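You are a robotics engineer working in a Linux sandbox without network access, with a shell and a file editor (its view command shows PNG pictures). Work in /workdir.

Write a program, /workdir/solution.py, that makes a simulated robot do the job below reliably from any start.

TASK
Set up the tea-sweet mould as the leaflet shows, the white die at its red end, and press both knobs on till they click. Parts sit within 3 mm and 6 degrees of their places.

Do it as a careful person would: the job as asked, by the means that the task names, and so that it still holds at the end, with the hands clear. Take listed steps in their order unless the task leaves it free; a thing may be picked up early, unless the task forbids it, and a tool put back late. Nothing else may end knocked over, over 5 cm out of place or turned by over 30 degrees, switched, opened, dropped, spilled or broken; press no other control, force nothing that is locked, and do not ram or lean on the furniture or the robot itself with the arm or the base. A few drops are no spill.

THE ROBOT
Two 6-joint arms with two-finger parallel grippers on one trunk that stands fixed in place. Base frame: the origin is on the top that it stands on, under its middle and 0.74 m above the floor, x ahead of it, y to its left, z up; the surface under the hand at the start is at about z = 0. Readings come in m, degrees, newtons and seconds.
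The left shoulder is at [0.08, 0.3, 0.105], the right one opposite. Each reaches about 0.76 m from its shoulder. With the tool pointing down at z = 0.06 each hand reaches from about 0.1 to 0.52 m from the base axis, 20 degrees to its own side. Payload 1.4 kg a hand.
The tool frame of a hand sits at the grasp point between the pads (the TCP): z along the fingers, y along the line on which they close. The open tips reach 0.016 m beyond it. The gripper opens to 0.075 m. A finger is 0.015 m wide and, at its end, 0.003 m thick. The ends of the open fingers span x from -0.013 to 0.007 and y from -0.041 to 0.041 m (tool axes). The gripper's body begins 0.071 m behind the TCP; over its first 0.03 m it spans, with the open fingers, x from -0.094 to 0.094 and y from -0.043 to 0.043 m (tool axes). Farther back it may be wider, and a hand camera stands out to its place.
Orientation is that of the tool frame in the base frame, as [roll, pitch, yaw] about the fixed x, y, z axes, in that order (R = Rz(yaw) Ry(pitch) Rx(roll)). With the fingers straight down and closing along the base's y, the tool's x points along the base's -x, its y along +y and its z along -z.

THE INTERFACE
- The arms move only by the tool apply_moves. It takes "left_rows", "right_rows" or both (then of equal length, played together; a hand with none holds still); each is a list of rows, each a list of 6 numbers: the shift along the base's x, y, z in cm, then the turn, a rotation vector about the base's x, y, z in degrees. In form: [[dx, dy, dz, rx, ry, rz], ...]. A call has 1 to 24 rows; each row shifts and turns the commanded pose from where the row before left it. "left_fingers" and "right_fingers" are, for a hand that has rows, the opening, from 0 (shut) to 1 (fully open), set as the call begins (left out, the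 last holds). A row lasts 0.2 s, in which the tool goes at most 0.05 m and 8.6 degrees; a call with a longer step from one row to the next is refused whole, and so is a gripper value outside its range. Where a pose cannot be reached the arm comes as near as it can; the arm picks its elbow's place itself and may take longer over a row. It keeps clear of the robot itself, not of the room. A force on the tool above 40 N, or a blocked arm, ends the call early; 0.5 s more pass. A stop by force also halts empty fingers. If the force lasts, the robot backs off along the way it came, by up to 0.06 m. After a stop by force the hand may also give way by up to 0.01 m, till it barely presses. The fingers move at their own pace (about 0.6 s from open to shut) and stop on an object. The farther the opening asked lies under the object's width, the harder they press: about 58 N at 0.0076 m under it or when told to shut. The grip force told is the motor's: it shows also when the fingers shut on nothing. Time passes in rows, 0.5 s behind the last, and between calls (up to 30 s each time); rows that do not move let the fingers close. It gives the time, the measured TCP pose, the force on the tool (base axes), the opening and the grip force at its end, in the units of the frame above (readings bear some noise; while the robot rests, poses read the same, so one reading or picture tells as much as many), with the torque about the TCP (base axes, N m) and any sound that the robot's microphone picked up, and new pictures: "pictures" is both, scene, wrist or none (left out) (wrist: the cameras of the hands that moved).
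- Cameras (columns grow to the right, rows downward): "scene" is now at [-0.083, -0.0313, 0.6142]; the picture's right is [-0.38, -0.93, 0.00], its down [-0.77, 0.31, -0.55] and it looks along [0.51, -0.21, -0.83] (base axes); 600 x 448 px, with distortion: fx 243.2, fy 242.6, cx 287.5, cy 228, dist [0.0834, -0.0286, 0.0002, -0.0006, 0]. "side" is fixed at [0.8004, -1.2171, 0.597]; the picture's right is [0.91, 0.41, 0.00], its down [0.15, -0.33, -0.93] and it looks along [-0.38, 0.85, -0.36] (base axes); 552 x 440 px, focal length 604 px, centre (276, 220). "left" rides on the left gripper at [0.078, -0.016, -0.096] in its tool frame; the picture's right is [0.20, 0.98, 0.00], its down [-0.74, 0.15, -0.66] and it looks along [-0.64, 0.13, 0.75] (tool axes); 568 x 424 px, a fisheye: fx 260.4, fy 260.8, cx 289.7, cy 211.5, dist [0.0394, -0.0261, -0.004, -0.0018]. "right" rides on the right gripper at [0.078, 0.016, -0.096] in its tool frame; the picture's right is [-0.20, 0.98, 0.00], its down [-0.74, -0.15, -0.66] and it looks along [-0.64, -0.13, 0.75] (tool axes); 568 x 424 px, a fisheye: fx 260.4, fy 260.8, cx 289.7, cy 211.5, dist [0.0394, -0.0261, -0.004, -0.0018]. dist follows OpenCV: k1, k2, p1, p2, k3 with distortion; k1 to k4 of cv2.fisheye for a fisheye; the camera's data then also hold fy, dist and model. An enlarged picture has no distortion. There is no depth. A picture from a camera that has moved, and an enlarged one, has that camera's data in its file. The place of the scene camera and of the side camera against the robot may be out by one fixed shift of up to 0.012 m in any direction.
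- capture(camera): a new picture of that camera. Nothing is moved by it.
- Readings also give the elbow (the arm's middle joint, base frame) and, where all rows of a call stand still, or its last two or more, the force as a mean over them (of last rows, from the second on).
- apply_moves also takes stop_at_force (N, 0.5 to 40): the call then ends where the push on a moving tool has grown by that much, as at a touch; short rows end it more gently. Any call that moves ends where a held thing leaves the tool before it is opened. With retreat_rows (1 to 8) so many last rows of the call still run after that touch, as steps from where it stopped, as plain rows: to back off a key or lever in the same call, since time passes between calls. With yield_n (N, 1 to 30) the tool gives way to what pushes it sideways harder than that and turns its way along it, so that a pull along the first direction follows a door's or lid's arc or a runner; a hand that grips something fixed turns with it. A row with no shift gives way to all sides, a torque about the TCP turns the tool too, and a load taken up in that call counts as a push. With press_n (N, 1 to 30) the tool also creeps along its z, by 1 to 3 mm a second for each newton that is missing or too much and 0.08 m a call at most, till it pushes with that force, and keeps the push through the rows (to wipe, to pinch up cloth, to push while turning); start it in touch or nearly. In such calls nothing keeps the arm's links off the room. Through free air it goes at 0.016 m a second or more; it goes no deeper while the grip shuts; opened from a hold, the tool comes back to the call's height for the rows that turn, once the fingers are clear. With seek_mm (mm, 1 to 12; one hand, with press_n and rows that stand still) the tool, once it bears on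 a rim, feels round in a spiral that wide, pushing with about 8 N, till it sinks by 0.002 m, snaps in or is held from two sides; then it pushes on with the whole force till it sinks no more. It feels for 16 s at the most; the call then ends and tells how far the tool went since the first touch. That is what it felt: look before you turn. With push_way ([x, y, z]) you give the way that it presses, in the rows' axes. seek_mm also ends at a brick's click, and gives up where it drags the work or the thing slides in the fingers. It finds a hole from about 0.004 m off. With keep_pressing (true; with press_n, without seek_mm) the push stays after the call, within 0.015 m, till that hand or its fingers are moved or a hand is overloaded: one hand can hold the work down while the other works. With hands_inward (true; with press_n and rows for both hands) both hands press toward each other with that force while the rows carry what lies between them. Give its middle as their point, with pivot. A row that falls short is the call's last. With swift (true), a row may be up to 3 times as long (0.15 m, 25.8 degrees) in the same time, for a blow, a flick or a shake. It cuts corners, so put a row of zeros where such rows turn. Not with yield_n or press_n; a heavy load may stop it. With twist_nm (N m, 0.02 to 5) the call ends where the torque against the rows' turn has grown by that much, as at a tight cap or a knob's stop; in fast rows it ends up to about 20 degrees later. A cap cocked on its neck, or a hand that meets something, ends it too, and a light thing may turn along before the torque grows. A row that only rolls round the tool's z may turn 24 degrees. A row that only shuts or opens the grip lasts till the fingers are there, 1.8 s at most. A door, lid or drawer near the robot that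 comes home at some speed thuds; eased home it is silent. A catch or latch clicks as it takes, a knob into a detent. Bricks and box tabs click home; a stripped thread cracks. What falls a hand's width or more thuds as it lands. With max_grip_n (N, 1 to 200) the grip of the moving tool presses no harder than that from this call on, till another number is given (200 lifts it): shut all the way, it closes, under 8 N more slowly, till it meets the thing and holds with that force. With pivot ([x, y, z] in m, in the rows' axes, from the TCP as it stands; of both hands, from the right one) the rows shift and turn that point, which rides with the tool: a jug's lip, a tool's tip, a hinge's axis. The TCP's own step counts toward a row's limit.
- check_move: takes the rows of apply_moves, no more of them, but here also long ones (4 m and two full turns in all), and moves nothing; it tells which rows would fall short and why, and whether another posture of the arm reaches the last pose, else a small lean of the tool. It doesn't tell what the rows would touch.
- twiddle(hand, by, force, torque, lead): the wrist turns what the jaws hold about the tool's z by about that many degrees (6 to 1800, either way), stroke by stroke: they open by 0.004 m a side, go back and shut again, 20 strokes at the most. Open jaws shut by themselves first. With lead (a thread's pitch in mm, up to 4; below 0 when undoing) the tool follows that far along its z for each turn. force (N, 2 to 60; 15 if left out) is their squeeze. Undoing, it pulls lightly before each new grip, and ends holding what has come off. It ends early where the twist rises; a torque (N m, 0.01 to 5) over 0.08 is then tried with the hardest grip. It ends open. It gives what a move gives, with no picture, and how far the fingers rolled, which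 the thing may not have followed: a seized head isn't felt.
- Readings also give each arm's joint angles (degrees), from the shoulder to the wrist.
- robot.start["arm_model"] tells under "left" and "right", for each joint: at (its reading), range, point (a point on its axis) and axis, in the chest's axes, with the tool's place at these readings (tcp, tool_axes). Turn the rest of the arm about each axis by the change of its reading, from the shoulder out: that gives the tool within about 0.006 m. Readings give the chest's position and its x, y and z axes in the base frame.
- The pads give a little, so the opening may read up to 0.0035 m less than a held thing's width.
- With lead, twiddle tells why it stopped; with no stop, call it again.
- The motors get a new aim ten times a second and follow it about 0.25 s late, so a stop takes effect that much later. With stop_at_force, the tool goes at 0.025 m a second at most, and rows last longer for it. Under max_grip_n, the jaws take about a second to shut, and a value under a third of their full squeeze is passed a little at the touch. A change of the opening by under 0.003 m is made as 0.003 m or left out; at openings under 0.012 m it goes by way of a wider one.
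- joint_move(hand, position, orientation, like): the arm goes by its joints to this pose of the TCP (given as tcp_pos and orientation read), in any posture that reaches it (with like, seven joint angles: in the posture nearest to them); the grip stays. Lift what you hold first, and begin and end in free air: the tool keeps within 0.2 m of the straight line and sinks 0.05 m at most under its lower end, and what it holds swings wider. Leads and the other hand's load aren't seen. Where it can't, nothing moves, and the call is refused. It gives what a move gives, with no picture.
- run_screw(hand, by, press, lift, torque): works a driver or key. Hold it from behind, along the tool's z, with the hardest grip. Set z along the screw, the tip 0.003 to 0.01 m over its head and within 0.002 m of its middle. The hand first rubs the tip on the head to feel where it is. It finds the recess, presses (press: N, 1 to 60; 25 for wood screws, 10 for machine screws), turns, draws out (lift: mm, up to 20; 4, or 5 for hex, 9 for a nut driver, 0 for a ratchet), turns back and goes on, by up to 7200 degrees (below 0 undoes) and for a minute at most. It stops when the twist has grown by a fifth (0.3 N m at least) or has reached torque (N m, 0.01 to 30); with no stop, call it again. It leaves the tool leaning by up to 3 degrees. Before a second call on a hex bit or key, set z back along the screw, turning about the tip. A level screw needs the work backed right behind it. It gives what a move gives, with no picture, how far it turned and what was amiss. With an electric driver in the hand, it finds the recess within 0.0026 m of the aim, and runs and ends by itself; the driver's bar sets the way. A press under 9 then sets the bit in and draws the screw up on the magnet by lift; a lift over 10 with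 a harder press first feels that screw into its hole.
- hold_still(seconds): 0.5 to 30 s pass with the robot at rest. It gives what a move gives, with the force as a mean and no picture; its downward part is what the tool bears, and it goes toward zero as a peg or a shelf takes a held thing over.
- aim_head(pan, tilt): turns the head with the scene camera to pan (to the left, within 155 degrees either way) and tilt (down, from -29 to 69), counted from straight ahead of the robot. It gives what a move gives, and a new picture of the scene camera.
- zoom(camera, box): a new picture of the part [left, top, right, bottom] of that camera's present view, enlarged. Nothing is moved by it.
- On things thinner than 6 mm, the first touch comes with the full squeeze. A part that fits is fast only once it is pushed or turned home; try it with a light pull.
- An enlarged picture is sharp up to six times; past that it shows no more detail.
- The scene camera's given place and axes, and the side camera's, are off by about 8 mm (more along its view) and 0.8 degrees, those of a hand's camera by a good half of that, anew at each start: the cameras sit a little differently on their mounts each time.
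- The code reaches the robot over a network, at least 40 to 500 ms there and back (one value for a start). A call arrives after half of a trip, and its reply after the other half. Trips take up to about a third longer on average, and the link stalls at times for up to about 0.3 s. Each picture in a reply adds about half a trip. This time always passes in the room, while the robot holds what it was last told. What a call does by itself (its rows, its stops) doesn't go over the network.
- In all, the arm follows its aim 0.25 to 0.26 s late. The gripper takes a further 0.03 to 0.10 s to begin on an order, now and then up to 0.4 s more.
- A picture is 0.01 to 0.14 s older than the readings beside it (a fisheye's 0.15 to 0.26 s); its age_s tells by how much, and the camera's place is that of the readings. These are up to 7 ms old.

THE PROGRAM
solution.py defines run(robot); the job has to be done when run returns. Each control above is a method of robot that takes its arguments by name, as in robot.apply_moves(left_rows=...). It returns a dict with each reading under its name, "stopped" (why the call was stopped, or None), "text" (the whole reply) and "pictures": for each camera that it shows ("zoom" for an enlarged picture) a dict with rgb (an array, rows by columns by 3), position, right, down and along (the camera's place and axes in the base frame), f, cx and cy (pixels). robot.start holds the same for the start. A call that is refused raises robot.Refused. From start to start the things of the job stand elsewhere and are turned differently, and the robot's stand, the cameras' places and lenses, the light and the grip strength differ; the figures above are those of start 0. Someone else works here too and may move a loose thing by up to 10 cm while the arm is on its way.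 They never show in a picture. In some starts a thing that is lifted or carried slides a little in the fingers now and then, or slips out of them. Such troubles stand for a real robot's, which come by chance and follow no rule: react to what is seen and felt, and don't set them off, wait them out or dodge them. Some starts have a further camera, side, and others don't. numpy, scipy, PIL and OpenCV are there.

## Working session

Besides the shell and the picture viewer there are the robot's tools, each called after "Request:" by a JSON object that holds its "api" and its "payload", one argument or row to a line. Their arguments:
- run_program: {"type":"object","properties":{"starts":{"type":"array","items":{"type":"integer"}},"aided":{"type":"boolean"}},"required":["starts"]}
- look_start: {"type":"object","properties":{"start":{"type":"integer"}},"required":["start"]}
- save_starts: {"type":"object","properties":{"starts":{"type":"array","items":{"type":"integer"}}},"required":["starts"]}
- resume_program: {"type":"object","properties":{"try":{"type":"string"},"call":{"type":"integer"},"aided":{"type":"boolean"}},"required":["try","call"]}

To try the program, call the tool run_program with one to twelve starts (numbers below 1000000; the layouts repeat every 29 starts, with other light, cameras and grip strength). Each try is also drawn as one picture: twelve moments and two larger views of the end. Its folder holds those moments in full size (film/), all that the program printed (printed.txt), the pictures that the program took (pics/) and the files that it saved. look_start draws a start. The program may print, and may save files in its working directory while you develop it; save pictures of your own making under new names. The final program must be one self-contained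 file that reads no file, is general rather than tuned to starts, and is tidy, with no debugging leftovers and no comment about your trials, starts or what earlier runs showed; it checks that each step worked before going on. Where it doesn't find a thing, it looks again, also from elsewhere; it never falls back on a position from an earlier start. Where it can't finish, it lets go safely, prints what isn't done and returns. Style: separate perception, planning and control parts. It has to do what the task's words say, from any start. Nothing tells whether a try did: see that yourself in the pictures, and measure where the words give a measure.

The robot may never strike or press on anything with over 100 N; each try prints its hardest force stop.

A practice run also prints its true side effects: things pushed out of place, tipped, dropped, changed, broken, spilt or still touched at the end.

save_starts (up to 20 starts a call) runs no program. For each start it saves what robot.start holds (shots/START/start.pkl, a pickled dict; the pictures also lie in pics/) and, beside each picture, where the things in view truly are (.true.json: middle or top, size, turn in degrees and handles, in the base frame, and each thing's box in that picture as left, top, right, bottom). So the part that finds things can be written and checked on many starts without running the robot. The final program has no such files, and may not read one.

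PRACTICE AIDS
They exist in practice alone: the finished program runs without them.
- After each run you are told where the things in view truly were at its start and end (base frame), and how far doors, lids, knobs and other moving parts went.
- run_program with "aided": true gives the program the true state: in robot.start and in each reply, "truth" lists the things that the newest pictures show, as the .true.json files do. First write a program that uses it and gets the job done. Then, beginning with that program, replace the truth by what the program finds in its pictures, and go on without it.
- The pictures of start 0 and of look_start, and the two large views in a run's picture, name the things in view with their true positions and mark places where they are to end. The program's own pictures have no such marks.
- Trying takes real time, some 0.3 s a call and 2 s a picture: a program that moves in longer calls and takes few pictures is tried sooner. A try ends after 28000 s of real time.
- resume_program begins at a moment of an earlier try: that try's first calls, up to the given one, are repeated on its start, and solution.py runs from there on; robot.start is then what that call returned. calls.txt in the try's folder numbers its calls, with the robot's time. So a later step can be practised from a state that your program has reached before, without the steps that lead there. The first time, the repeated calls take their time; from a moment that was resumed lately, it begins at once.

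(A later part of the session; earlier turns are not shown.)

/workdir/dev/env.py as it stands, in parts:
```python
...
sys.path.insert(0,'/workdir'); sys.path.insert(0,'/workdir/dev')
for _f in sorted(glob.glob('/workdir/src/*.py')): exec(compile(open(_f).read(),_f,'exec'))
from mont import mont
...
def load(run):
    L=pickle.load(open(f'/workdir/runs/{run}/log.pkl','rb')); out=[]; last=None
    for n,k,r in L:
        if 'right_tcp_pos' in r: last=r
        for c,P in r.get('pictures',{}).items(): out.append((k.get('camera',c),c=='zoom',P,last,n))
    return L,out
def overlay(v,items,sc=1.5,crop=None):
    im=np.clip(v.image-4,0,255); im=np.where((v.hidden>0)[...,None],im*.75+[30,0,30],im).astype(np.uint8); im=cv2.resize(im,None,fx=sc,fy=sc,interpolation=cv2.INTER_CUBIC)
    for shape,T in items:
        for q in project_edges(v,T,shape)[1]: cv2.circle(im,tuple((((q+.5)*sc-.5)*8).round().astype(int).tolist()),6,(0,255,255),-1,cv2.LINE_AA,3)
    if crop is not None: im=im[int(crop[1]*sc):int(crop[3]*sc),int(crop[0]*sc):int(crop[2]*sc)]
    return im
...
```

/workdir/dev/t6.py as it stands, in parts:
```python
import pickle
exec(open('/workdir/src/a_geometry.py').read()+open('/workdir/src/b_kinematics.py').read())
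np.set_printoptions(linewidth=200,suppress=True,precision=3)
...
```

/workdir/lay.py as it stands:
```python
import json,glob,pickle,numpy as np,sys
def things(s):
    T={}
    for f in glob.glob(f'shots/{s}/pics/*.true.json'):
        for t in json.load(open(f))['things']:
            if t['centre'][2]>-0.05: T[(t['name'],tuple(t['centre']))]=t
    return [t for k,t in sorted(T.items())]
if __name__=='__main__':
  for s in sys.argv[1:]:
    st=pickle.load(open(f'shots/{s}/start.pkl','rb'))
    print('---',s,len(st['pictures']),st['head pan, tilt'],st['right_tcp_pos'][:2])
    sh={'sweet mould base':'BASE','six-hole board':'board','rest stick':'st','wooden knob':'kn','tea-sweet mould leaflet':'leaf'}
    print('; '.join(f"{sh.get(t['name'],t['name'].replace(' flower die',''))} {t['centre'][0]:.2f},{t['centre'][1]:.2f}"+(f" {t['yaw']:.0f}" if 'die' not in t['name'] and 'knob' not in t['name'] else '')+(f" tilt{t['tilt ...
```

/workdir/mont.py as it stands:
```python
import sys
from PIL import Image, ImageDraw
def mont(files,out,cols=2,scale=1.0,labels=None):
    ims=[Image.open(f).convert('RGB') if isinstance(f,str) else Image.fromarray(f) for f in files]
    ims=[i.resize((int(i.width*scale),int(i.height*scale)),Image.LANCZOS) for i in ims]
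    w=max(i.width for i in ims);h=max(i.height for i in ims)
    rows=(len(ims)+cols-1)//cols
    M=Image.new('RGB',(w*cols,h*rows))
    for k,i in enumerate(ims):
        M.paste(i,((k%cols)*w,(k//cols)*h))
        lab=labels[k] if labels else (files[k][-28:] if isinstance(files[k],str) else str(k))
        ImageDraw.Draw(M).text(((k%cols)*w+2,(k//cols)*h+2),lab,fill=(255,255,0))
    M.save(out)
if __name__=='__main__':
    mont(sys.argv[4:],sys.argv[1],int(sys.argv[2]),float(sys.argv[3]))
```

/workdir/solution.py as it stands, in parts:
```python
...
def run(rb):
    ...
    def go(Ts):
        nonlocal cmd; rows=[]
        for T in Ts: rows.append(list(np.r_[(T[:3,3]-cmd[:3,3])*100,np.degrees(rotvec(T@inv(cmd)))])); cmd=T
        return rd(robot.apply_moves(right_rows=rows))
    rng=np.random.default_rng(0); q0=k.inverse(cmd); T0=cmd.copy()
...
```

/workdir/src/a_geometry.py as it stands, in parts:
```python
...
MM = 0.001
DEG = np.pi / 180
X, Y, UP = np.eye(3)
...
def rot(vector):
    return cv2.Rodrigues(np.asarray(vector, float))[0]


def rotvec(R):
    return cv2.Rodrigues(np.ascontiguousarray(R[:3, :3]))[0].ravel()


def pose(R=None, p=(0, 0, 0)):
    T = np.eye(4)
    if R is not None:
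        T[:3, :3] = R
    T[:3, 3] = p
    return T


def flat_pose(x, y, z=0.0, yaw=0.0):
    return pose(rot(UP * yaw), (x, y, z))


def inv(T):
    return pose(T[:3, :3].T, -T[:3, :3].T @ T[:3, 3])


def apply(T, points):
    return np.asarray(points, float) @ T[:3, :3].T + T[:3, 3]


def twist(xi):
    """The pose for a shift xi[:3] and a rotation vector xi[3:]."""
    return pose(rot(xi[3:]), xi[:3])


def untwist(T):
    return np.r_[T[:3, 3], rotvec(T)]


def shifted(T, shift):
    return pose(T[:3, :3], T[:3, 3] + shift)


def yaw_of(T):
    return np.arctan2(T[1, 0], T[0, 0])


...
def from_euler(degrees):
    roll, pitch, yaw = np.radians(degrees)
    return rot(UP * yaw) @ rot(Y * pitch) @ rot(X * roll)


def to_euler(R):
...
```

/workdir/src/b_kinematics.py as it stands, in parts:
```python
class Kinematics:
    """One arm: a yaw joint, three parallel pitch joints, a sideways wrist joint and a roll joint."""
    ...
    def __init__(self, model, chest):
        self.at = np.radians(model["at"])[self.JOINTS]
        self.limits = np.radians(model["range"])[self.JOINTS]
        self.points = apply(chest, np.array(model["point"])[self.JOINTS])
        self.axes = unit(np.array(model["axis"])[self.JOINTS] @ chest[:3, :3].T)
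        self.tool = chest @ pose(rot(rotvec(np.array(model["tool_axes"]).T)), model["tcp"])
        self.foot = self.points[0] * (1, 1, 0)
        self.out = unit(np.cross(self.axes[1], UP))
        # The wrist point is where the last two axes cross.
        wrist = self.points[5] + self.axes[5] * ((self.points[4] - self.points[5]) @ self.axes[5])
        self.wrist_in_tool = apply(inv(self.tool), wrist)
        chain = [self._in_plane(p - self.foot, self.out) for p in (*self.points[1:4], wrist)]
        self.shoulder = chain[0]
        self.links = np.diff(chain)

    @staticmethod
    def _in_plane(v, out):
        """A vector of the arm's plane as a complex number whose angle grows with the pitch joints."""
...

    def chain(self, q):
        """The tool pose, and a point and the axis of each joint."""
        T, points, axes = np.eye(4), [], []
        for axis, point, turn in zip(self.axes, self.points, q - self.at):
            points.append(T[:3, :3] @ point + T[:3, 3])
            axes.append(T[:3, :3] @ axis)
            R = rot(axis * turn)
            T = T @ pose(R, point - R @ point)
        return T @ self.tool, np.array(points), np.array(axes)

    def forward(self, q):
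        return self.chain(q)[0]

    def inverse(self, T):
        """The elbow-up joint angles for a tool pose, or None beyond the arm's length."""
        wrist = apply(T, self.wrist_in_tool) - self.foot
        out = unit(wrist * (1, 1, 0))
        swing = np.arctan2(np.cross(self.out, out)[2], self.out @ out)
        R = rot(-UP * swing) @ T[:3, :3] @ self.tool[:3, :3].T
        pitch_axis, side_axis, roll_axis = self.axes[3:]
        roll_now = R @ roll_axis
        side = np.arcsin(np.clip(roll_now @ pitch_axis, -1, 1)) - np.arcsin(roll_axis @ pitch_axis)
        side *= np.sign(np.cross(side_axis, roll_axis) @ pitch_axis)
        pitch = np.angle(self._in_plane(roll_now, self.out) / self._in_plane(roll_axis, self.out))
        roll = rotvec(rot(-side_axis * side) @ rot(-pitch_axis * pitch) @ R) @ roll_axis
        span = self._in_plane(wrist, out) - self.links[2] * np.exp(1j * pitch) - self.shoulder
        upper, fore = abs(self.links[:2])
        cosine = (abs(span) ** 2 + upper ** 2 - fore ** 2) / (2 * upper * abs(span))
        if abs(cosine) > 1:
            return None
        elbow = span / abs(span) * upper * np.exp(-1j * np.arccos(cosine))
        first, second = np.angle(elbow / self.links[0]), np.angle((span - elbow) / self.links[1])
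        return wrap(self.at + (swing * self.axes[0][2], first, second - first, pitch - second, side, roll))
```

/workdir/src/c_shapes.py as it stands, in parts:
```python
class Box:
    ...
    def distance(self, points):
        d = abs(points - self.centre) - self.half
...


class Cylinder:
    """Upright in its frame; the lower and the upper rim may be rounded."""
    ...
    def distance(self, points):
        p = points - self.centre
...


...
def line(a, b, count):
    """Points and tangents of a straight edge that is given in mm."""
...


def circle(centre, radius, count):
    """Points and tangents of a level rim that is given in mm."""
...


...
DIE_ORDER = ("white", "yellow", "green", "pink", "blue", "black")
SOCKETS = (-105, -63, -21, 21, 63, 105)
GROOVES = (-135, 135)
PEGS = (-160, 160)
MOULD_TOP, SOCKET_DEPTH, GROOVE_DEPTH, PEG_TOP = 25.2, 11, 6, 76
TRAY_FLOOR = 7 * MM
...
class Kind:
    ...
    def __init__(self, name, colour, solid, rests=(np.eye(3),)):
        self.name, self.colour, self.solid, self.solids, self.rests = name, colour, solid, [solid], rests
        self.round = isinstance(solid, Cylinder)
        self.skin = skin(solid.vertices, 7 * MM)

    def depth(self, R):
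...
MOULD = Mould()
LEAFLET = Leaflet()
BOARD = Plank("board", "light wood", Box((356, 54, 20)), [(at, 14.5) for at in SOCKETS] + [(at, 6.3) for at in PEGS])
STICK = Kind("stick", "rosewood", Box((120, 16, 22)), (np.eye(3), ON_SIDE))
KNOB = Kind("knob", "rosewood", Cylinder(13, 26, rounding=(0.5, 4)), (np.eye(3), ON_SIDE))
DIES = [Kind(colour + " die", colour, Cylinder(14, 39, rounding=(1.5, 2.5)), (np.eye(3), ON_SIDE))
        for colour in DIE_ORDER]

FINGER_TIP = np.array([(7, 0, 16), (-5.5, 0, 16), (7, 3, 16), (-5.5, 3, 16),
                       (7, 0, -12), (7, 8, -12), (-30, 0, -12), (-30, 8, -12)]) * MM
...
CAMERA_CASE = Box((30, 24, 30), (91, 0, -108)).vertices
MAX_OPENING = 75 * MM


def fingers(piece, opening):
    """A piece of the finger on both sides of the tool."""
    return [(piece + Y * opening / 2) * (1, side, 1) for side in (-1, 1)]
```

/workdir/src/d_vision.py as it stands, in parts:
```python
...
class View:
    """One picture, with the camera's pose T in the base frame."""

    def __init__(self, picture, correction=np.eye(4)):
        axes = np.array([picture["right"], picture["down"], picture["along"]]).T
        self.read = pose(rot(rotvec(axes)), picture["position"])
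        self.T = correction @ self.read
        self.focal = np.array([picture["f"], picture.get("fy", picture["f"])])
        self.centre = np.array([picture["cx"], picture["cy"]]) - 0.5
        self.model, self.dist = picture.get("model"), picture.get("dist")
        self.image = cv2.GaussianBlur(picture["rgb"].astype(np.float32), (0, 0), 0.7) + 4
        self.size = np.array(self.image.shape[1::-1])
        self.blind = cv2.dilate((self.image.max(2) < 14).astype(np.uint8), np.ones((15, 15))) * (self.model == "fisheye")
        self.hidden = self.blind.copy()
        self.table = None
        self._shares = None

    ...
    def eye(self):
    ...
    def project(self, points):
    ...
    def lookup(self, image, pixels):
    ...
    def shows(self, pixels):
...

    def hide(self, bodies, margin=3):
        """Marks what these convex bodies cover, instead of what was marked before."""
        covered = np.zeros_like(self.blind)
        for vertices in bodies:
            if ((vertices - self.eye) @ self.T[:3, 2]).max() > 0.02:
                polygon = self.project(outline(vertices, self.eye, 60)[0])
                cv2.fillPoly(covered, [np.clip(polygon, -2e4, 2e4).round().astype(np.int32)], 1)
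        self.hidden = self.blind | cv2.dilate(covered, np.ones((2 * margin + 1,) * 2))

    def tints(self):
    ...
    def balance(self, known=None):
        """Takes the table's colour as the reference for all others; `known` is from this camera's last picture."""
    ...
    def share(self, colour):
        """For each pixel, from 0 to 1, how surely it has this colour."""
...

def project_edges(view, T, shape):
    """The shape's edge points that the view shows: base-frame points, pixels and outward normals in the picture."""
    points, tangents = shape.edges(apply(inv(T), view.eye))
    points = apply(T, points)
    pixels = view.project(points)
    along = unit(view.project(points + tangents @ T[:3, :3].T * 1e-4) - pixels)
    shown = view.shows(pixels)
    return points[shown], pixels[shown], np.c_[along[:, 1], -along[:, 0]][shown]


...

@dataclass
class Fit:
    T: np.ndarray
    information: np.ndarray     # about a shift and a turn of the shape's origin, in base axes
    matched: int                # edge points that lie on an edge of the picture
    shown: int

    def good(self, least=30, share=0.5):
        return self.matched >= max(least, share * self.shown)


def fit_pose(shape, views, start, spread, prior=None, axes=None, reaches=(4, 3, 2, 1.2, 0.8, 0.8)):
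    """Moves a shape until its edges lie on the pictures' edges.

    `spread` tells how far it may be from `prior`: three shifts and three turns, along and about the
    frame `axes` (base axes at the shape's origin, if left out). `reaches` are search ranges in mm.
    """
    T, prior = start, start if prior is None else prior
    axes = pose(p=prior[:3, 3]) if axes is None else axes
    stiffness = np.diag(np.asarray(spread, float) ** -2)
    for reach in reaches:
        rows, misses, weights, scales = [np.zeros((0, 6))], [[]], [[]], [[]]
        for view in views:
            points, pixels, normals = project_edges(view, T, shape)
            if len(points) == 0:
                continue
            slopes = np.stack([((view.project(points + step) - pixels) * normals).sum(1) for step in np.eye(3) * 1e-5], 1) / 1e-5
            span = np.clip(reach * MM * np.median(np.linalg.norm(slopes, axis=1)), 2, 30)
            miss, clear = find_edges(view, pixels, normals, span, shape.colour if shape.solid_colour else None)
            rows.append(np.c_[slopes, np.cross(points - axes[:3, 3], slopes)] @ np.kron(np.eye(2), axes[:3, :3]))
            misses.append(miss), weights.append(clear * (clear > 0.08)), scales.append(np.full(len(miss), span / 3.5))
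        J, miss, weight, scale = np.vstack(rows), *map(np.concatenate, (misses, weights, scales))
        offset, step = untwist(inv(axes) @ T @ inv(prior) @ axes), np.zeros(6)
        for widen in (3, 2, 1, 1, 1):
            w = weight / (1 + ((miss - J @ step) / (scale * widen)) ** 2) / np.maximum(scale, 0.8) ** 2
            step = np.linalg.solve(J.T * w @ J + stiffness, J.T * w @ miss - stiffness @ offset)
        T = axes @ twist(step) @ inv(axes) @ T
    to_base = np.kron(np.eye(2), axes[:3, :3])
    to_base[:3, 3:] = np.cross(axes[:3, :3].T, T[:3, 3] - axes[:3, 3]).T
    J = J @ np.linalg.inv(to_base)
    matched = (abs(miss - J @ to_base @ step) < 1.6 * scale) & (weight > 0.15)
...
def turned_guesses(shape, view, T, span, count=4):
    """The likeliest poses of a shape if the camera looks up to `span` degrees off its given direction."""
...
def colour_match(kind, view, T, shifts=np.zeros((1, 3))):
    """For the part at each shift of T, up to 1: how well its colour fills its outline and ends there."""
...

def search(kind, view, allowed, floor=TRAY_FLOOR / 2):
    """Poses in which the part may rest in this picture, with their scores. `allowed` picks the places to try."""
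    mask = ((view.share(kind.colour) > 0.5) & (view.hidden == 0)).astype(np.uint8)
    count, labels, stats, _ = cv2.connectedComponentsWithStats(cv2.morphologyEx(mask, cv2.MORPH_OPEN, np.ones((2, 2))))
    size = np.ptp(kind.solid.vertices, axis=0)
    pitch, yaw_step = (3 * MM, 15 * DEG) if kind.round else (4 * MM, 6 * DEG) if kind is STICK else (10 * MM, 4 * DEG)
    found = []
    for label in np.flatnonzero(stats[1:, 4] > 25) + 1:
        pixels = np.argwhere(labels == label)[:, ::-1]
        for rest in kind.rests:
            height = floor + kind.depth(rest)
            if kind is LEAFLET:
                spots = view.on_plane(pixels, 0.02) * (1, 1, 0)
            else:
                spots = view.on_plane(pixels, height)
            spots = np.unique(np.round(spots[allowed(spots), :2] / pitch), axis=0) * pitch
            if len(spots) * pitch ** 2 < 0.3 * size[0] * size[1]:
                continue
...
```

```bash
cd /workdir && df -h . | tail -1
python - <<'E'
import re
p='src/b_kinematics.py'; s=open(p).read()
s=s.replace('''        self.links = np.diff(chain)
''','''        self.links = np.diff(chain)
        straight = self.at[2] - np.angle(self.links[1] / self.links[0])
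        self.limits[2, 0] = straight + 10 * DEG
''')
s=s.replace('''"""The elbow-up joint angles for a tool pose, or None beyond the arm's length."""''','''"""The elbow-up joint angles for a tool pose. Beyond the arm's length the elbow is straight."""''')
s=s.replace('''        if abs(cosine) > 1:
            return None
        elbow = span / abs(span) * upper * np.exp(-1j * np.arccos(cosine))
''','''        elbow = span / abs(span) * upper * np.exp(-1j * np.arccos(np.clip(cosine, -1, 1)))
''')
s=s.replace('''    def chain(self, q):
        """The tool pose, and a point and the axis of each joint."""
        T, points, axes = np.eye(4), [], []
        for axis, point, turn in zip(self.axes, self.points, q - self.at):
            points.append(T[:3, :3] @ point + T[:3, 3])
            axes.append(T[:3, :3] @ axis)
            R = rot(axis * turn)
            T = T @ pose(R, point - R @ point)
        return T @ self.tool, np.array(points), np.array(axes)

    def forward(self, q):
        return self.chain(q)[0]
''','''    def forward(self, q):
        T = np.eye(4)
        for axis, point, turn in zip(self.axes, self.points, q - self.at):
            R = rot(axis * turn)
            T = T @ pose(R, point - R @ point)
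        return T @ self.tool
''')
s=s.rstrip('\n')+'''

    def slack(self, q):
        """How far each joint is from its nearer limit."""
        return np.minimum(q - self.limits[:, 0], self.limits[:, 1] - q)


class ArmModel:
    """Where a hand and its camera truly are for given readings: each joint reads off by a fixed angle,
    and the camera sits a little off its given place."""

    def __init__(self, start, hand):
        self.hand = hand
        self.kinematics = Kinematics(start["arm_model"][hand], pose(np.array(start["chest axes"]).T, start["chest position"]))
        self.given_mount = inv(self.read_pose(start)) @ camera_pose(start["pictures"][hand])
        self.offsets = np.zeros(6)
        self.mount_error = np.eye(4)
        self.calibrated = False

    def read_pose(self, reply):
        return pose(from_euler(reply[self.hand + "_orientation"]), reply[self.hand + "_tcp_pos"])

    def tool(self, q):
        return self.kinematics.forward(q + self.offsets)

    def camera(self, q):
        return self.tool(q) @ self.given_mount @ self.mount_error

    def joints(self, T):
        return self.kinematics.inverse(T) - self.offsets

    def nearest_joints(self, T):
        return np.clip(self.joints(T), *(self.kinematics.limits + (2 * DEG, -2 * DEG)).T)
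'''
open(p,'w').write(s)
p='src/a_geometry.py'; s=open(p).read()
s=s.replace('''def yaw_of(T):''','''def gap(A, B):
    """The distance between the origins of two poses."""
    return np.linalg.norm(A[:3, 3] - B[:3, 3])


def levelled(T):
    return flat_pose(T[0, 3], T[1, 3], 0, yaw_of(T))


def camera_pose(picture):
    return pose(rot(rotvec(np.array([picture["right"], picture["down"], picture["along"]]).T)), picture["position"])


def yaw_of(T):''')
open(p,'w').write(s)
E
cat > src/c_shapes.py.new <<'E'
E
rm src/c_shapes.py.new
python - <<'E'
p='/workdir/src/c_shapes.py'; s=open(p).read()
i=s.index('FINGER_TIP = ')
s=s[:i]+'''MAX_OPENING = 75 * MM


class Hand:
    """The gripper at a given opening, in the tool frame."""

    solid_colour = False
    TIP = np.array([(7, 0, 16), (-5.5, 0, 16), (7, 2.6, 16), (-5.5, 2.6, 16),
                    (7, 0, -12), (7, 7, -12), (-29, 0, -12), (-29, 7, -12)]) * MM
    ROOT = np.array([(7, 0, -12), (7, 7, -12), (-29, 0, -12), (-29, 7, -12), (-54, 1, -39), (-54, 19, -39),
                     (7, 2, -52), (7, 25, -52), (-54, 2, -52), (-54, 25, -52)]) * MM
    SLIDE = Box((102, 28, 19), (-43, 14, -61.5)).vertices
    PALM = Box((102, 96, 26), (-43, 0, -76)).vertices
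    MOTOR = Cylinder(32, 100, (-44.5, 0, -138)).vertices
    CAMERA = Box((30, 56, 30), (91, 0, -108)).vertices
    BRACKET = Box((90, 40, 24), (35, 0, -116)).vertices
    RIDGES = (((6.1, 2.2, 14), (6.1, 6.3, -9)), ((6.3, 7.5, -14), (6.4, 15.8, -34)),
              ((-5.5, -0.6, 14), (-27.2, 0.1, -10)), ((-30.5, 0.4, -14), (-46.9, 1.6, -32)))
    FINGER_SKIN = np.vstack([skin(TIP, 4 * MM), skin(ROOT, 7 * MM), skin(SLIDE, 16 * MM)])
    BODY_SKIN = np.vstack([skin(body, 16 * MM) for body in (PALM, MOTOR, CAMERA, BRACKET)])

    def __init__(self, opening):
        self.opening = opening

    def on_side(self, points, side):
        return (points + Y * self.opening / 2) * (1, side, 1)

    def bodies(self, sides=(-1, 1)):
        """The convex pieces that the hand's camera sees, with the fingers on these sides."""
        return ([self.on_side(piece, side) for piece in (self.TIP, self.ROOT) for side in sides]
                + [self.on_side(self.SLIDE, side) for side in (-1, 1)] + [self.PALM])

    def skin(self):
        return np.vstack([self.on_side(self.FINGER_SKIN, side) for side in (-1, 1)] + [self.BODY_SKIN])

    def edges(self, eye):
        points, tangents = map(np.vstack, zip(*(line(a, b, 11) for a, b in self.RIDGES)))
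        return np.vstack([self.on_side(points, side) for side in (-1, 1)]), np.vstack([tangents * (1, -1, 1), tangents])
'''
open(p,'w').write(s)
p='/workdir/src/d_vision.py'; s=open(p).read()
s=s.replace('''    def __init__(self, picture, correction=np.eye(4)):
        axes = np.array([picture["right"], picture["down"], picture["along"]]).T
        self.read = pose(rot(rotvec(axes)), picture["position"])
        self.T = correction @ self.read
''','''    def __init__(self, picture, T=None):
        self.T = camera_pose(picture) if T is None else T
''')
s=s.replace('''def search(kind, view, allowed, floor=TRAY_FLOOR / 2):''','''def search(kind, view, allowed, floor=TRAY_FLOOR / 2, rests=(np.eye(3),)):''').replace("for rest in kind.rests:","for rest in rests:")
open(p,'w').write(s)
E
cat > dev/u4.py <<'E'
exec(open('/workdir/dev/env.py').read())
V1=pickle.load(open('dev/D.pkl','rb'))
rng=np.random.default_rng(0); ims=[]
for run in ('006_start0','006_start3','006_start12'):
    L,pics=load(run); t=L[0][2]['truth'][0]; M=flat_pose(*t['centre'][:2],0,t['yaw']*DEG); tb={}
    for c,z,P,l,n in pics[6::2]:
        if z: continue
        v=View(P); tool=pose(from_euler(l[c+'_orientation']),l[c+'_tcp_pos']); v.hide([apply(tool,b) for b in Hand(.075).bodies()],8); tb[c]=v.balance(tb.get(c))
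        G=shifted(M@flat_pose(0,0,0,rng.normal()*1.5*DEG),np.r_[rng.normal(size=2)*.015,0])
        sp=[.02,.02,.015]+[5*DEG]*3
        t0=time.time(); fa=[fit_pose(MOULD,[v],g,sp,G,v.T,(10,7,5,3,2,1.2,.8,.8)) for g in turned_guesses(MOULD,v,G,11)]; t1=time.time()
        hits=search(MOULD,v,lambda p:np.linalg.norm(p[:,:2]-G[:2,3],axis=1)<.09,0); 
        fb=[]
        if hits:
            T=hits[0][1]
            if T[:3,0]@G[:3,0]<0: T=T@flat_pose(0,0,0,np.pi)
            fb=[fit_pose(MOULD,[v],T@flat_pose(x,0),sp,G,v.T,(12,9,7,5,3,2,1.2,.8,.8)) for x in (0,-.021,.021,-.042,.042)]
        print(run[4:],c[0],[f.matched for f in fa],[f.matched for f in fb],fa[0].shown,f'{t1-t0:.1f} {time.time()-t1:.1f}')
        f=max(fa+fb,key=lambda f:f.matched); ims.append(overlay(v,[(MOULD,f.T)],1))
mont(ims[::4][:9],'v/a.png',3,.9)
E
python dev/u4.py
```

```text
/dev/vda        252G  1.8G   80G   3% /
start0 r [226, 226, 226, 119] [124, 226, 200, 106, 130] 227 1.2 0.2
start0 r [390, 392, 209, 218] [223, 392, 283, 390, 176] 397 1.3 0.2
start0 r [336, 335, 337, 147] [169, 336, 263, 157, 171] 350 1.3 0.2
start0 r [345, 347, 188, 346] [347, 155, 166, 241, 254] 356 1.3 0.2
start0 r [389, 288, 389, 209] [389, 204, 235, 291, 290] 400 1.4 0.2
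start0 r [275, 275, 127, 180] [] 283 1.2 0.0
start0 r [146, 146, 146, 146] [] 151 1.1 0.0
start0 l [344, 347, 346, 153] [178, 345, 226, 154, 176] 394 1.3 0.2
start0 l [175, 158, 248, 98] [181, 109, 118, 190, 249] 268 1.1 0.2
start0 l [231, 231, 231, 141] [231, 101, 107, 144, 134] 242 1.1 0.2
start0 l [179, 180, 180, 181] [93, 148, 156, 87, 107] 188 1.1 0.1
start0 l [246, 247, 247, 247] [201, 201, 211, 173, 212] 250 1.2 0.2
start3 r [96, 84, 96, 60] [] 98 1.0 0.0
start3 r [121, 174, 175, 175] [] 155 1.1 0.0
start3 r [247, 248, 188, 198] [] 253 1.2 0.0
start3 r [389, 388, 206, 181] [389, 235, 218, 297, 295] 397 1.3 0.2
start3 r [200, 200, 200, 124] [200, 131, 124, 156, 102] 201 1.2 0.1
start3 l [204, 130, 204, 135] [120, 180, 143, 132, 109] 211 1.2 0.1
start3 l [250, 251, 253, 251] [116, 252, 166, 121, 87] 267 1.2 0.2
start3 l [193, 171, 178, 283] [155, 163, 159, 153, 161] 310 1.3 0.2
start3 l [211, 213, 153, 134] [130, 127, 148, 133, 162] 270 1.2 0.2
start3 l [273, 272, 271, 272] [131, 128, 131, 97, 133] 284 1.2 0.2
start12 r [218, 218, 217, 217] [170, 126, 149, 218, 223] 221 1.2 0.2
start12 r [386, 300, 387, 211] [160, 386, 263, 190, 148] 397 1.3 0.2
start12 r [157, 225, 189, 173] [150, 362, 247, 166, 144] 355 1.3 0.2
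start12 r [333, 239, 331, 332] [332, 333, 163, 154, 232] 359 1.2 0.1
start12 r [226, 377, 256, 379] [379, 193, 154, 247, 274] 397 1.3 0.2
start12 r [284, 212, 283, 210] [] 289 1.2 0.0
start12 r [147, 147, 147, 108] [] 151 1.1 0.0
start12 l [327, 184, 161, 219] [328, 163, 191, 239, 209] 357 1.3 0.2
start12 l [173, 155, 244, 169] [245, 133, 111, 208, 175] 289 1.3 0.2
start12 l [139, 254, 150, 138] [128, 254, 155, 136, 109] 288 1.2 0.2
start12 l [194, 119, 118, 120] [168, 119, 120, 151, 194] 205 1.1 0.1
start12 l [240, 240, 240, 240] [220, 209, 223, 207, 240] 243 1.2 0.2
```

```bash
cd /workdir && python - <<'E'
p='src/b_kinematics.py'; s=open(p).read()
s=s.replace('''        self.limits[2, 0] = straight + 10 * DEG
''','''        self.limits[2, 0] = straight + 12 * DEG
''')
s=s.replace('''    def inverse(self, T):
        """The elbow-up joint angles for a tool pose. Beyond the arm's length the elbow is straight."""''','''    def inverse(self, T, bend=0.0):
        """The elbow-up joint angles for a tool pose, or for the nearest that leaves the elbow bent by `bend`."""''')
s=s.replace('''        cosine = (abs''','''        span *= min(1, abs(upper + fore * np.exp(1j * bend)) / abs(span))
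        cosine = (abs''')
s=s.replace('''        return np.clip(self.joints(T), *(self.kinematics.limits + (2 * DEG, -2 * DEG)).T)
''','''        q = self.kinematics.inverse(T, 16 * DEG) - self.offsets
        return np.clip(q, *(self.kinematics.limits + (DEG, -DEG)).T)
''')
open(p,'w').write(s)
p='src/d_vision.py'; s=open(p).read()
s=s.replace('''    def hide(self, bodies, margin=3):''','''    def hide(self, bodies):''')
s=s.replace('''np.ones((2 * margin + 1,) * 2))''','''np.ones((2 * int(self.focal[0] / 200) + 3,) * 2))''')
open(p,'w').write(s)
p='src/c_shapes.py'; s=open(p).read()
s=s.replace('''        self.skin = skin(solid.vertices, 7 * MM)
''','''        self.width = np.ptp(solid.vertices[:, 1])
        self.skin = skin(solid.vertices, max(7 * MM, self.width / 6))
        self.turns = [flat_pose(0, 0, 0, yaw) for yaw in np.radians(np.arange(0, 360, 15 if self.round else 180))]
''')
s=s.rstrip('\n')+'''


@dataclass
class Step:
    kind: Kind
    seat: np.ndarray    # the part's final pose in the mould's frame
    entry: float        # how far above its seat it first meets its hole or peg
    title: str


def leaflet_steps():
    def step(kind, along, bottom, entry, title, yaw=0.0):
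        return Step(kind, flat_pose(along * MM, 0, bottom * MM + kind.depth(np.eye(3)), yaw), entry * MM, title)

    ends = ("red", "plain")
    board = MOULD_TOP - GROOVE_DEPTH + 22
    return ([step(STICK, at, MOULD_TOP - GROOVE_DEPTH, GROOVE_DEPTH, f"rest stick at the {end} end", np.pi / 2)
             for at, end in zip(GROOVES, ends)]
            + [step(die, at, MOULD_TOP - SOCKET_DEPTH, SOCKET_DEPTH, die.name) for die, at in zip(DIES, SOCKETS)]
            + [step(BOARD, 0, board, PEG_TOP - board, "six-hole board")]
            + [step(KNOB, at, board + 20, PEG_TOP - board - 20, f"knob at the {end} end") for at, end in zip(PEGS, ends)])


@dataclass(eq=False)
class Part:
    kind: Kind
    T: np.ndarray = None        # where it was last seen; None while it is in a hand or lost
    seat: np.ndarray = None     # its pose in the mould's frame, once it is there

    def bodies(self):
        return [] if self.T is None else [apply(self.T, self.kind.solid.vertices)]


class World:
    """What is known of the table."""

    def __init__(self, steps):
        self.mould = self.leaflet = None
        self.parts = [Part(step.kind) for step in steps]

    def move_mould(self, T):
        self.mould = levelled(T)
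        for part in self.parts:
            if part.seat is not None:
                part.T = self.mould @ part.seat

    def loose(self, kind=None):
        return [part for part in self.parts if part.seat is None and kind in (None, part.kind)]
'''
open(p,'w').write(s)
E
cat > src/e_eyes.py <<'E'
@dataclass
class Sighting:
    """A fitted shape as a camera saw it, for the calibration."""
    q: np.ndarray
    T: np.ndarray
    weights: np.ndarray

    @classmethod
    def of(cls, q, view, fit, shift_noise, turn_noise):
        axes = np.kron(np.eye(2), fit.T[:3, :3])
        spread = np.linalg.inv(axes.T @ fit.information @ axes + np.eye(6)) + np.diag(spreads(shift_noise, turn_noise) ** 2)
        return cls(q, inv(view.T) @ fit.T, np.linalg.cholesky(np.linalg.inv(spread)).T)

    def miss(self, T):
        return self.weights @ untwist(inv(self.T) @ T)


def spreads(mm, degrees):
    return np.r_[np.ones(3) * mm * MM, np.ones(3) * degrees * DEG]


MOUNT_SPREAD = spreads((3, 3, 5), 0.45)
SCENE_SPREAD = spreads((9, 9, 12), 0.8)
JOINT_SPREAD = np.radians((1.2, 1.2, 2, 4, 2, 3))
FAR_REACHES = (10, 7, 5, 3, 2, 1.2, 0.8, 0.8)


def calibrate(model, moulds, fingers, guess, guess_spread):
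    """Sets the model's joint offsets and mount error so that they explain the sightings. Gives the mould's pose."""

    def adopt(x):
        model.offsets, model.mount_error = x[:6] * JOINT_SPREAD, twist(x[6:12] * MOUNT_SPREAD)
        along, across, yaw = x[12:] * guess_spread
        return guess @ flat_pose(along, across, 0, yaw)

    def misses(x):
        mould = adopt(x)
        tool = inv(model.given_mount @ model.mount_error)
        return np.concatenate([x] + [seen.miss(inv(model.camera(seen.q)) @ mould) for seen in moulds]
                              + [seen.miss(tool) for seen in fingers])

    start = least_squares(misses, np.zeros(15), diff_step=None, xtol=1e-4).x
    return adopt(least_squares(misses, start, loss="soft_l1", f_scale=2, xtol=1e-4).x)


@dataclass
class Find:
    score: float
    T: np.ndarray


def refine(kind, views, T, height_spread=3):
    """Fits a part that rests near T, and rates the result."""
    reaches = FAR_REACHES if isinstance(kind, Plank) else (5, 3, 2, 1.2, 0.8, 0.8)
    fit = fit_pose(kind, views, T, spreads((20, 20, height_spread), (0.4, 0.4, 12)), reaches=reaches)
    colour = max(colour_match(kind, view, fit.T)[0] for view in views)
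    return Find(np.sqrt(colour * fit.matched / max(fit.shown, 50)), fit.T)


def distinct(finds, kind):
    """The best of each group of finds that lie in one place, best first."""
    kept = []
    for find in sorted(finds, key=lambda find: -find.score):
        if all(kind.solid.distance(apply(inv(other.T) @ find.T, kind.skin * 0.6)).min() > 0 for other in kept):
            kept.append(find)
    return kept


def fit_plank(plank, views, guess, spread, axes=None, starts=None):
    """Fits the mould or the board. Their holes repeat, so a poor fit is tried again one hole further."""
    def best(starts):
        fits = [fit_pose(plank, views, start, spread, guess, axes, FAR_REACHES) for start in starts]
        return max(fits, key=lambda fit: fit.matched - 0.3 * fit.shown)

    fit = best(starts or [guess])
    return fit if fit.good(60, 0.85) else best([fit.T @ flat_pose(x * MM, 0) for x in (0, -42, -21, 21, 42)])


class Eyes:
    """Takes the pictures and keeps the world up to date."""

    GOOD = 0.6

    def __init__(self, robot, world):
        self.robot, self.world = robot, world
        self.tints = {}
        self.scene_error = np.eye(4)
        self.table = self.bare = None

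    # ----- pictures -----

    def picture(self, camera, T=None, bodies=()):
        picture = self.robot.capture(camera=camera)["pictures"][camera]
        view = View(picture, camera_pose(picture) @ self.scene_error if T is None else T)
        view.hide(bodies)
        self.tints[camera] = view.balance(self.tints.get(camera))
        return view

    def enlarged(self, camera, view, points):
        pixels = view.project(points)
        middle, half = (pixels.max(0) + pixels.min(0)) / 2, np.maximum(np.ptp(pixels, axis=0) / 2, 45)
        middle = np.clip(middle, 45, view.size - 45)
        box = np.r_[np.maximum(middle - half, 0), np.minimum(middle + half, view.size)]
        zoom = View(self.robot.zoom(camera=camera, box=[int(side) for side in box])["pictures"]["zoom"], view.T)
        zoom.table = view.table
        return zoom

    @staticmethod
    def hand_bodies(arm, sides=(-1, 1)):
        return [apply(arm.tool, body) for body in Hand(arm.opening).bodies(sides)]

    def hand_view(self, arm):
        return self.picture(arm.hand, arm.model.camera(arm.q), self.hand_bodies(arm))

    def in_front(self, view, T, but=()):
        """The bodies of the known things that may hide something at T."""
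        bodies = [body for part in self.world.parts if part not in but for body in part.bodies()
                  if part.kind is not BOARD and gap(part.T, view.T) < gap(T, view.T)]
        return bodies + [apply(self.world.leaflet, LEAFLET.solid.vertices)]

    # ----- the head's camera -----

    def find_table(self, view):
        """Outlines the table, and notes where it is bare."""
        grid = np.stack(np.meshgrid(np.arange(-0.1, 1.0, 0.005), np.arange(-0.9, 0.9, 0.005), 0.0), -1)[:, :, 0]
        pixels = view.project(grid)
        bare = ((view.lookup(view.share("table"), pixels) > 0.4) & view.shows(pixels)).astype(np.uint8)
        _, labels, stats, _ = cv2.connectedComponentsWithStats(cv2.morphologyEx(bare, cv2.MORPH_OPEN, np.ones((7, 7))))
        self.table = ConvexHull(grid[labels == stats[1:, 4].argmax() + 1][:, :2]).equations
        self.bare = grid[cv2.distanceTransform(cv2.morphologyEx(bare, cv2.MORPH_CLOSE, np.ones((2, 2))), cv2.DIST_L2, 3) > 8]

    def on_table(self, points):
        return (points[:, :2] @ self.table[:, :2].T + self.table[:, 2]).max(1) < 15 * MM

    def find_fixtures(self):
        """Finds the mould and the leaflet in the head's picture."""
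        view = self.picture("scene")
        self.find_table(view)
        moulds, leaflets = (search(kind, view, self.on_table, 0.0) for kind in (MOULD, LEAFLET))
        if not moulds or not leaflets:
            return False
        T = moulds[0][1]
        band = np.array([(x, y, MOULD_TOP) for x in range(150, 220, 4) for y in (-20, 0, 20)]) * MM
        reds = [view.lookup(view.share("red"), view.project(apply(T, band * (end, 1, 1)))).sum() for end in (-1, 1)]
        T = T @ flat_pose(0, 0, 0, np.pi * np.argmax(reds))
        mould = fit_plank(MOULD, [view], T, spreads((30, 30, 8), (1, 1, 5)))
        self.world.move_mould(mould.T)
        self.world.leaflet = levelled(refine(LEAFLET, [view], leaflets[0][1]).T)
        dbg("fixtures", [view], [(MOULD, mould.T), (LEAFLET, self.world.leaflet)], mould.matched, mould.shown, reds) #DBG
        return max(reds) > 2 and mould.good(100, 0.4)

    def register_scene(self):
        """Corrects the head camera's place, so that it sees the mould where the hand's camera did."""
        view = self.picture("scene")
        mould = self.world.mould
        zoom = self.enlarged("scene", view, apply(mould, MOULD.solid.vertices * 1.25))
        starts = turned_guesses(MOULD, view, mould, 3) + [mould]
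        fit = fit_plank(MOULD, [zoom], mould, SCENE_SPREAD, view.T, starts)
        dbg("register", [zoom], [(MOULD, fit.T)], fit.matched, fit.shown, untwist(inv(view.T) @ mould @ inv(fit.T) @ view.T) * S6) #DBG
        if fit.good(150, 0.7):
            self.scene_error = self.scene_error @ inv(view.T) @ mould @ inv(fit.T) @ view.T

    def survey(self):
        """Looks over the table from the head for the loose parts whose places are unknown."""
        wide = self.picture("scene")
        self.find_table(wide)
        self.world.leaflet = levelled(refine(LEAFLET, [wide], self.world.leaflet).T)
        corners = np.array(list(itertools.product((-0.2, 0.2), (-0.2, 0.2), (0.0, 0.04))))
        tiles = [self.enlarged("scene", wide, corners + (x, y, 0)) for x in (0.26, 0.6) for y in (-0.45, -0.12, 0.2)]
        for kind in (BOARD, STICK, KNOB, *DIES):
            missing = [part for part in self.world.loose(kind) if part.T is None]
            if missing:
                finds = self.finds(kind, [wide] if kind is BOARD else tiles, self.on_table)
                dbg("survey " + kind.name, [], [], [(round(f.score, 2), *(f.T[:3, 3] * 1000).round().tolist(), round(f.T[2, 2])) for f in finds[:4]]) #DBG
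                for part, find in zip(missing, finds):
                    part.T = find.T if find.score > self.GOOD else None
        dbg("survey", tiles, [(p.kind, p.T) for p in self.world.parts if p.T is not None] + [(LEAFLET, self.world.leaflet)]) #DBG

    def finds(self, kind, views, allowed, bodies=(), but=()):
        """Parts of this kind in these pictures, other than the known ones."""
        known = [body for part in self.world.parts if part not in but and part.kind.colour == kind.colour
                 for body in part.bodies()]
        finds = []
        for view in views:
            view.hide([*bodies, *known, apply(self.world.leaflet, LEAFLET.solid.vertices)])
            hits = search(kind, view, allowed, 0.0 if kind is BOARD else TRAY_FLOOR / 2, kind.rests)
            finds += [refine(kind, [view], T) for _, T in hits[:6]]
        for find in finds:
            find.score -= 0.06 * (find.T[2, 2] < 0.5)
        return distinct(finds, kind)

    # ----- the hands' cameras -----

    def sight_mould(self, arm, moulds, fingers):
        """Adds what this hand's camera now shows of the mould and of the fingers to the calibration's lists."""
        view = self.hand_view(arm)
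        view.hide(self.hand_bodies(arm) + [body for part in self.world.parts if part.seat is not None for body in part.bodies()])
        guess, spread = self.world.mould, spreads((20, 20, 15), 5)
        fit = fit_plank(MOULD, [view], guess, spread, view.T)
        if not fit.good(100, 0.85):
            fit = fit_plank(MOULD, [view], guess, spread, view.T, turned_guesses(MOULD, view, guess, 11, 6))
        dbg("calibration", [view], [(MOULD, fit.T)], fit.matched, fit.shown, untwist(inv(guess) @ fit.T) * S6) #DBG
        if fit.good(100, 0.78):
            moulds.append(Sighting.of(arm.q, view, fit, 1.0, 0.2))
        view.hide([])
        fit = fit_pose(Hand(arm.opening), [view], arm.tool, MOUNT_SPREAD, axes=view.T, reaches=FAR_REACHES[1:])
        if fit.good(60, 0.7):
            fingers.append(Sighting.of(arm.q, view, fit, 0.4, 0.3))

    def look_at(self, arm, part):
        """Measures a loose part, and its neighbours, from the hand. Tells whether it is there."""
        view, hand = self.hand_view(arm), self.hand_bodies(arm)
        place = part.T[:3, 3]
        for other in self.world.loose():
            if other is part or other.T is not None and np.linalg.norm(other.T[:3, 3] - place) < 0.16:
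                self.track(view, hand, other, other is part)
        if part.T is None:
            return False
        zoom = self.enlarged(arm.hand, view, apply(part.T, part.kind.solid.vertices * 1.3))
        for each in (view, zoom):
            each.hide(hand + self.in_front(view, part.T, [part]))
        start = part.T
        find = max((refine(part.kind, [view, zoom], T, 5) for T in self.attitudes(part, zoom)), key=lambda find: find.score)
        part.T = self.at_rest(part.kind, find.T) if find.score > self.GOOD else None
        dbg("look " + part.kind.name, [view, zoom], [(part.kind, find.T)], find.score, find.T[:3, 3] * 1000, (find.T[:3, 3] - place) * 1000, round(find.T[2, 2], 2)) #DBG
        return part.T is not None

    @staticmethod
    def attitudes(part, view):
        """The part's pose, and the likeliest other ways in which it may rest there."""
        def near(points):
            return np.linalg.norm(points[:, :2] - part.T[:2, 3], axis=1) < 20 * MM

        floor = part.T[2, 3] - part.kind.depth(part.T)
        others = [rest for rest in part.kind.rests if abs(rest[2, 2] - part.T[2, 2]) > 0.5]
        return [part.T] + [T for _, T in search(part.kind, view, near, floor, others)[:1]]

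    @staticmethod
    def at_rest(kind, T):
        rest = min(kind.rests, key=lambda rest: abs(rest[2, 2] - T[2, 2]))
        return flat_pose(*T[:3, 3], yaw_of(T)) @ pose(rest)

    def track(self, view, hand, part, needed):
        """Follows a loose part in this view, also if it has been moved."""
        view.hide(hand + self.in_front(view, part.T, [part]))
        if not needed and view.shows(view.project(apply(part.T, part.kind.skin))).mean() < 0.9:
            return
        last, find = part.T, refine(part.kind, [view], part.T)
        if find.score < 0.75:
            finds = self.finds(part.kind, [view], lambda points: np.linalg.norm(points[:, :2] - last[:2, 3], axis=1) < 0.15,
                               hand, [part])
            find = max([find] + finds, key=lambda find: find.score - 0.5 * gap(find.T, last))
            dbg("track " + part.kind.name, [], [], find.score, gap(find.T, last) * 1000) #DBG
        if find.score > self.GOOD - 0.1:
            part.T = self.at_rest(part.kind, find.T)
        elif needed:
            part.T = None

    def inspect(self, arm, kind, hold, mould, spread):
        """Measures the held part and the mould in the same pictures. Gives the two fits."""
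        view, hand = self.hand_view(arm), self.hand_bodies(arm)
        held = arm.tool @ inv(hold)
        around = np.array(list(itertools.product((-0.03, 0.03), (-0.03, 0.03), (-0.035, 0.02))))
        views = [view, self.enlarged(arm.hand, view, held[:3, 3] + around)]
        camera_side = arm.model.given_mount[1, 3]
        for each in views:
            each.hide(self.hand_bodies(arm, [np.sign(camera_side)] if abs(camera_side) > kind.width / 2 else []))
        grip = fit_pose(kind, views, held, spreads((4, 0.6, 4), (0.6, 3, 0.6)), axes=arm.tool, reaches=FAR_REACHES[1:])
        parts = [body for part in self.world.parts if part.seat is not None for body in part.bodies()]
        for each in views:
            each.hide(hand + parts + [apply(grip.T, kind.solid.vertices)])
        base = fit_pose(MOULD, views, mould, spread, axes=pose(p=held[:3, 3]), reaches=FAR_REACHES[2:])
        dbg("inspect " + kind.name, views, [(MOULD, base.T), (kind, grip.T)], (grip.matched, grip.shown), untwist(inv(arm.tool) @ grip.T @ hold) * S6, (base.matched, base.shown), untwist(inv(mould) @ base.T) * S6, unhide=True) #DBG
        return grip, base

    def check(self, arm, part, T):
        """Measures a part that should lie at T in the mould's frame. Gives its pose there, or None."""
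        view, hand = self.hand_view(arm), self.hand_bodies(arm)
        views = [view, self.enlarged(arm.hand, view, apply(self.world.mould @ T, part.kind.solid.vertices * 1.6))]
        others = [body for other in self.world.parts if other.seat is not None for body in other.bodies()]
        for each in views:
            each.hide(hand + others + [apply(self.world.mould @ T, part.kind.solid.vertices)])
        base = fit_pose(MOULD, views, self.world.mould, spreads(5, 1.5), axes=arm.tool, reaches=FAR_REACHES[1:])
        for each in views:
            each.hide(hand + self.in_front(view, base.T @ T, [part]))
        fit = fit_pose(part.kind, views, base.T @ T, spreads(3, 3), reaches=FAR_REACHES[1:])
        dbg("check " + part.kind.name, views, [(MOULD, base.T), (part.kind, fit.T)], (fit.matched, fit.shown), (base.matched, base.shown), untwist(inv(base.T @ T) @ fit.T) * S6, colour_match(part.kind, views[1], fit.T), unhide=True) #DBG
        if base.good(60):
            self.world.move_mould(base.T)
        return inv(base.T) @ fit.T if fit.good(40, 0.4) else None
E
cat > src/f_planner.py <<'E'
# =====================================================================================================
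# Planning
# =====================================================================================================

TRAVEL_HEIGHT = 0.105       # of the lowest point of the hand and its load
MAST = Cylinder(42, 700, (0, 0, 350))
ARM_FOOT = Cylinder(52, 150, (0, 0, 75))


def hand_attitude(heading, tilt=0.0, lean=0.0):
    """The hand points down and its camera looks towards `heading`; `tilt` lifts the fingers that way."""
    return rot(UP * heading) @ rot(X * lean) @ rot(Y * (np.pi - tilt))


def holds(kind):
    """The ways to hold a part: a cost, and the tool's pose in the part's frame."""
    if kind is STICK:
        tip_height, places, tilts = 9.5, (19, 27, -32, -45), (0, 10, 20, 30, 38, 45, -15)
    elif kind is BOARD:
        tip_height, places, tilts = 5, (0,), (0, 10, 20, -10)
    else:
        tip_height, places, tilts = 5.5 if kind is KNOB else 15, (0,), (0, 10, 20, 30, 38, 45, -12, -25, -35, -45)
    for place, tilt in itertools.product(places, tilts):
        R = hand_attitude(0.0, tilt * DEG)
        height = tip_height * MM - kind.depth(np.eye(3)) - (Hand.TIP @ R[2]).min()
        yield (tilt / 25) ** 2 + (place / 40) ** 2, pose(R, (place * MM - 10 * MM * R[0, 2], 0, height))


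def wide_opening(kind):
    return min(kind.width + 22 * MM, MAX_OPENING)


def loose_opening(kind):
    return kind.width + 5 * MM


@dataclass
class Transfer:
    cost: float
    arm: object
    hold: np.ndarray        # the tool's pose in the part's frame
    pick: np.ndarray        # the tool's pose at the part
    spot: np.ndarray        # where the part is set down for another grip; None if it goes to its seat


class Planner:
    def __init__(self, world, arms):
        self.world, self.arms = world, arms

    # ----- clearance and reach -----

    def obstacles(self, but=None):
        """Solids with their poses and the room that their uncertain places call for."""
        world = self.world
        found = [(solid, world.mould, 0.0) for solid in MOULD.solids]
        found += [(part.kind.solid, part.T, 2 * MM * (part.seat is None)) for part in world.parts
                  if part.T is not None and part is not but]
        found += [(LEAFLET.solid, world.leaflet, 8 * MM), (MAST, np.eye(4), 12 * MM)]
        return found + [(ARM_FOOT, pose(p=arm.model.kinematics.foot), 12 * MM) for arm in self.arms]

    @staticmethod
    def clearance(points, obstacles):
        low, high = points.min(0) - 0.05, points.max(0) + 0.05
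        least = 0.05
        for solid, T, room in obstacles:
            corners = apply(T, solid.vertices)
            if (corners.max(0) > low).all() and (corners.min(0) < high).all():
                least = min(least, solid.distance(apply(inv(T), points)).min() - room)
        return least

    @staticmethod
    def strain(model, T):
        """Grows as the joints near their limits, and is infinite where the pose cannot be reached."""
        q = model.joints(T)
        slack = model.kinematics.slack(q)
        return np.exp(-slack / (12 * DEG)).sum() * 2 + (q[5] / (150 * DEG)) ** 2 if slack.min() > 2.5 * DEG else np.inf

    def best_pose(self, arm, options, opening, but, rise=0.02, nearby=0.0):
        """The best of these tool poses, which the hand comes down to, and its cost."""
        skin, obstacles = Hand(opening).skin(), self.obstacles(but)
        costs = [max(self.strain(arm.model, shifted(T, UP * z)) for z in (0, rise))
                 + nearby * np.linalg.norm(rotvec(inv(arm.tool) @ T)) for T in options]
        best = (np.inf, None)
        for i in np.argsort(costs):
            if costs[i] >= best[0]:
                break
            points = apply(options[i], skin)
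            if points[:, 2].min() < 3 * MM or points[-len(Hand.BODY_SKIN):, 2].min() < 12 * MM:
                continue
            room = self.clearance(np.vstack([points + UP * z for z in (0, 0.015, 0.035, 0.06)]), obstacles)
            cost = costs[i] + np.exp(-room / (5 * MM)) * 3
            if room > 1.5 * MM and cost < best[0]:
                best = (cost, options[i])
        return best

    # ----- grips -----

    def placing(self, arm, kind, hold, goal, entry):
        """The cost and the tool pose for bringing a held part to `goal`."""
        options = [goal @ turn @ hold for turn in kind.turns]
        return self.best_pose(arm, options, loose_opening(kind), None, entry + 0.02)

    def picking(self, arm, part, hold, nearby=0.0):
        options = [part.T @ turn @ hold for turn in part.kind.turns]
        return self.best_pose(arm, options, wide_opening(part.kind), part, nearby=nearby)

    def transfer(self, part, step, spots, last=None):
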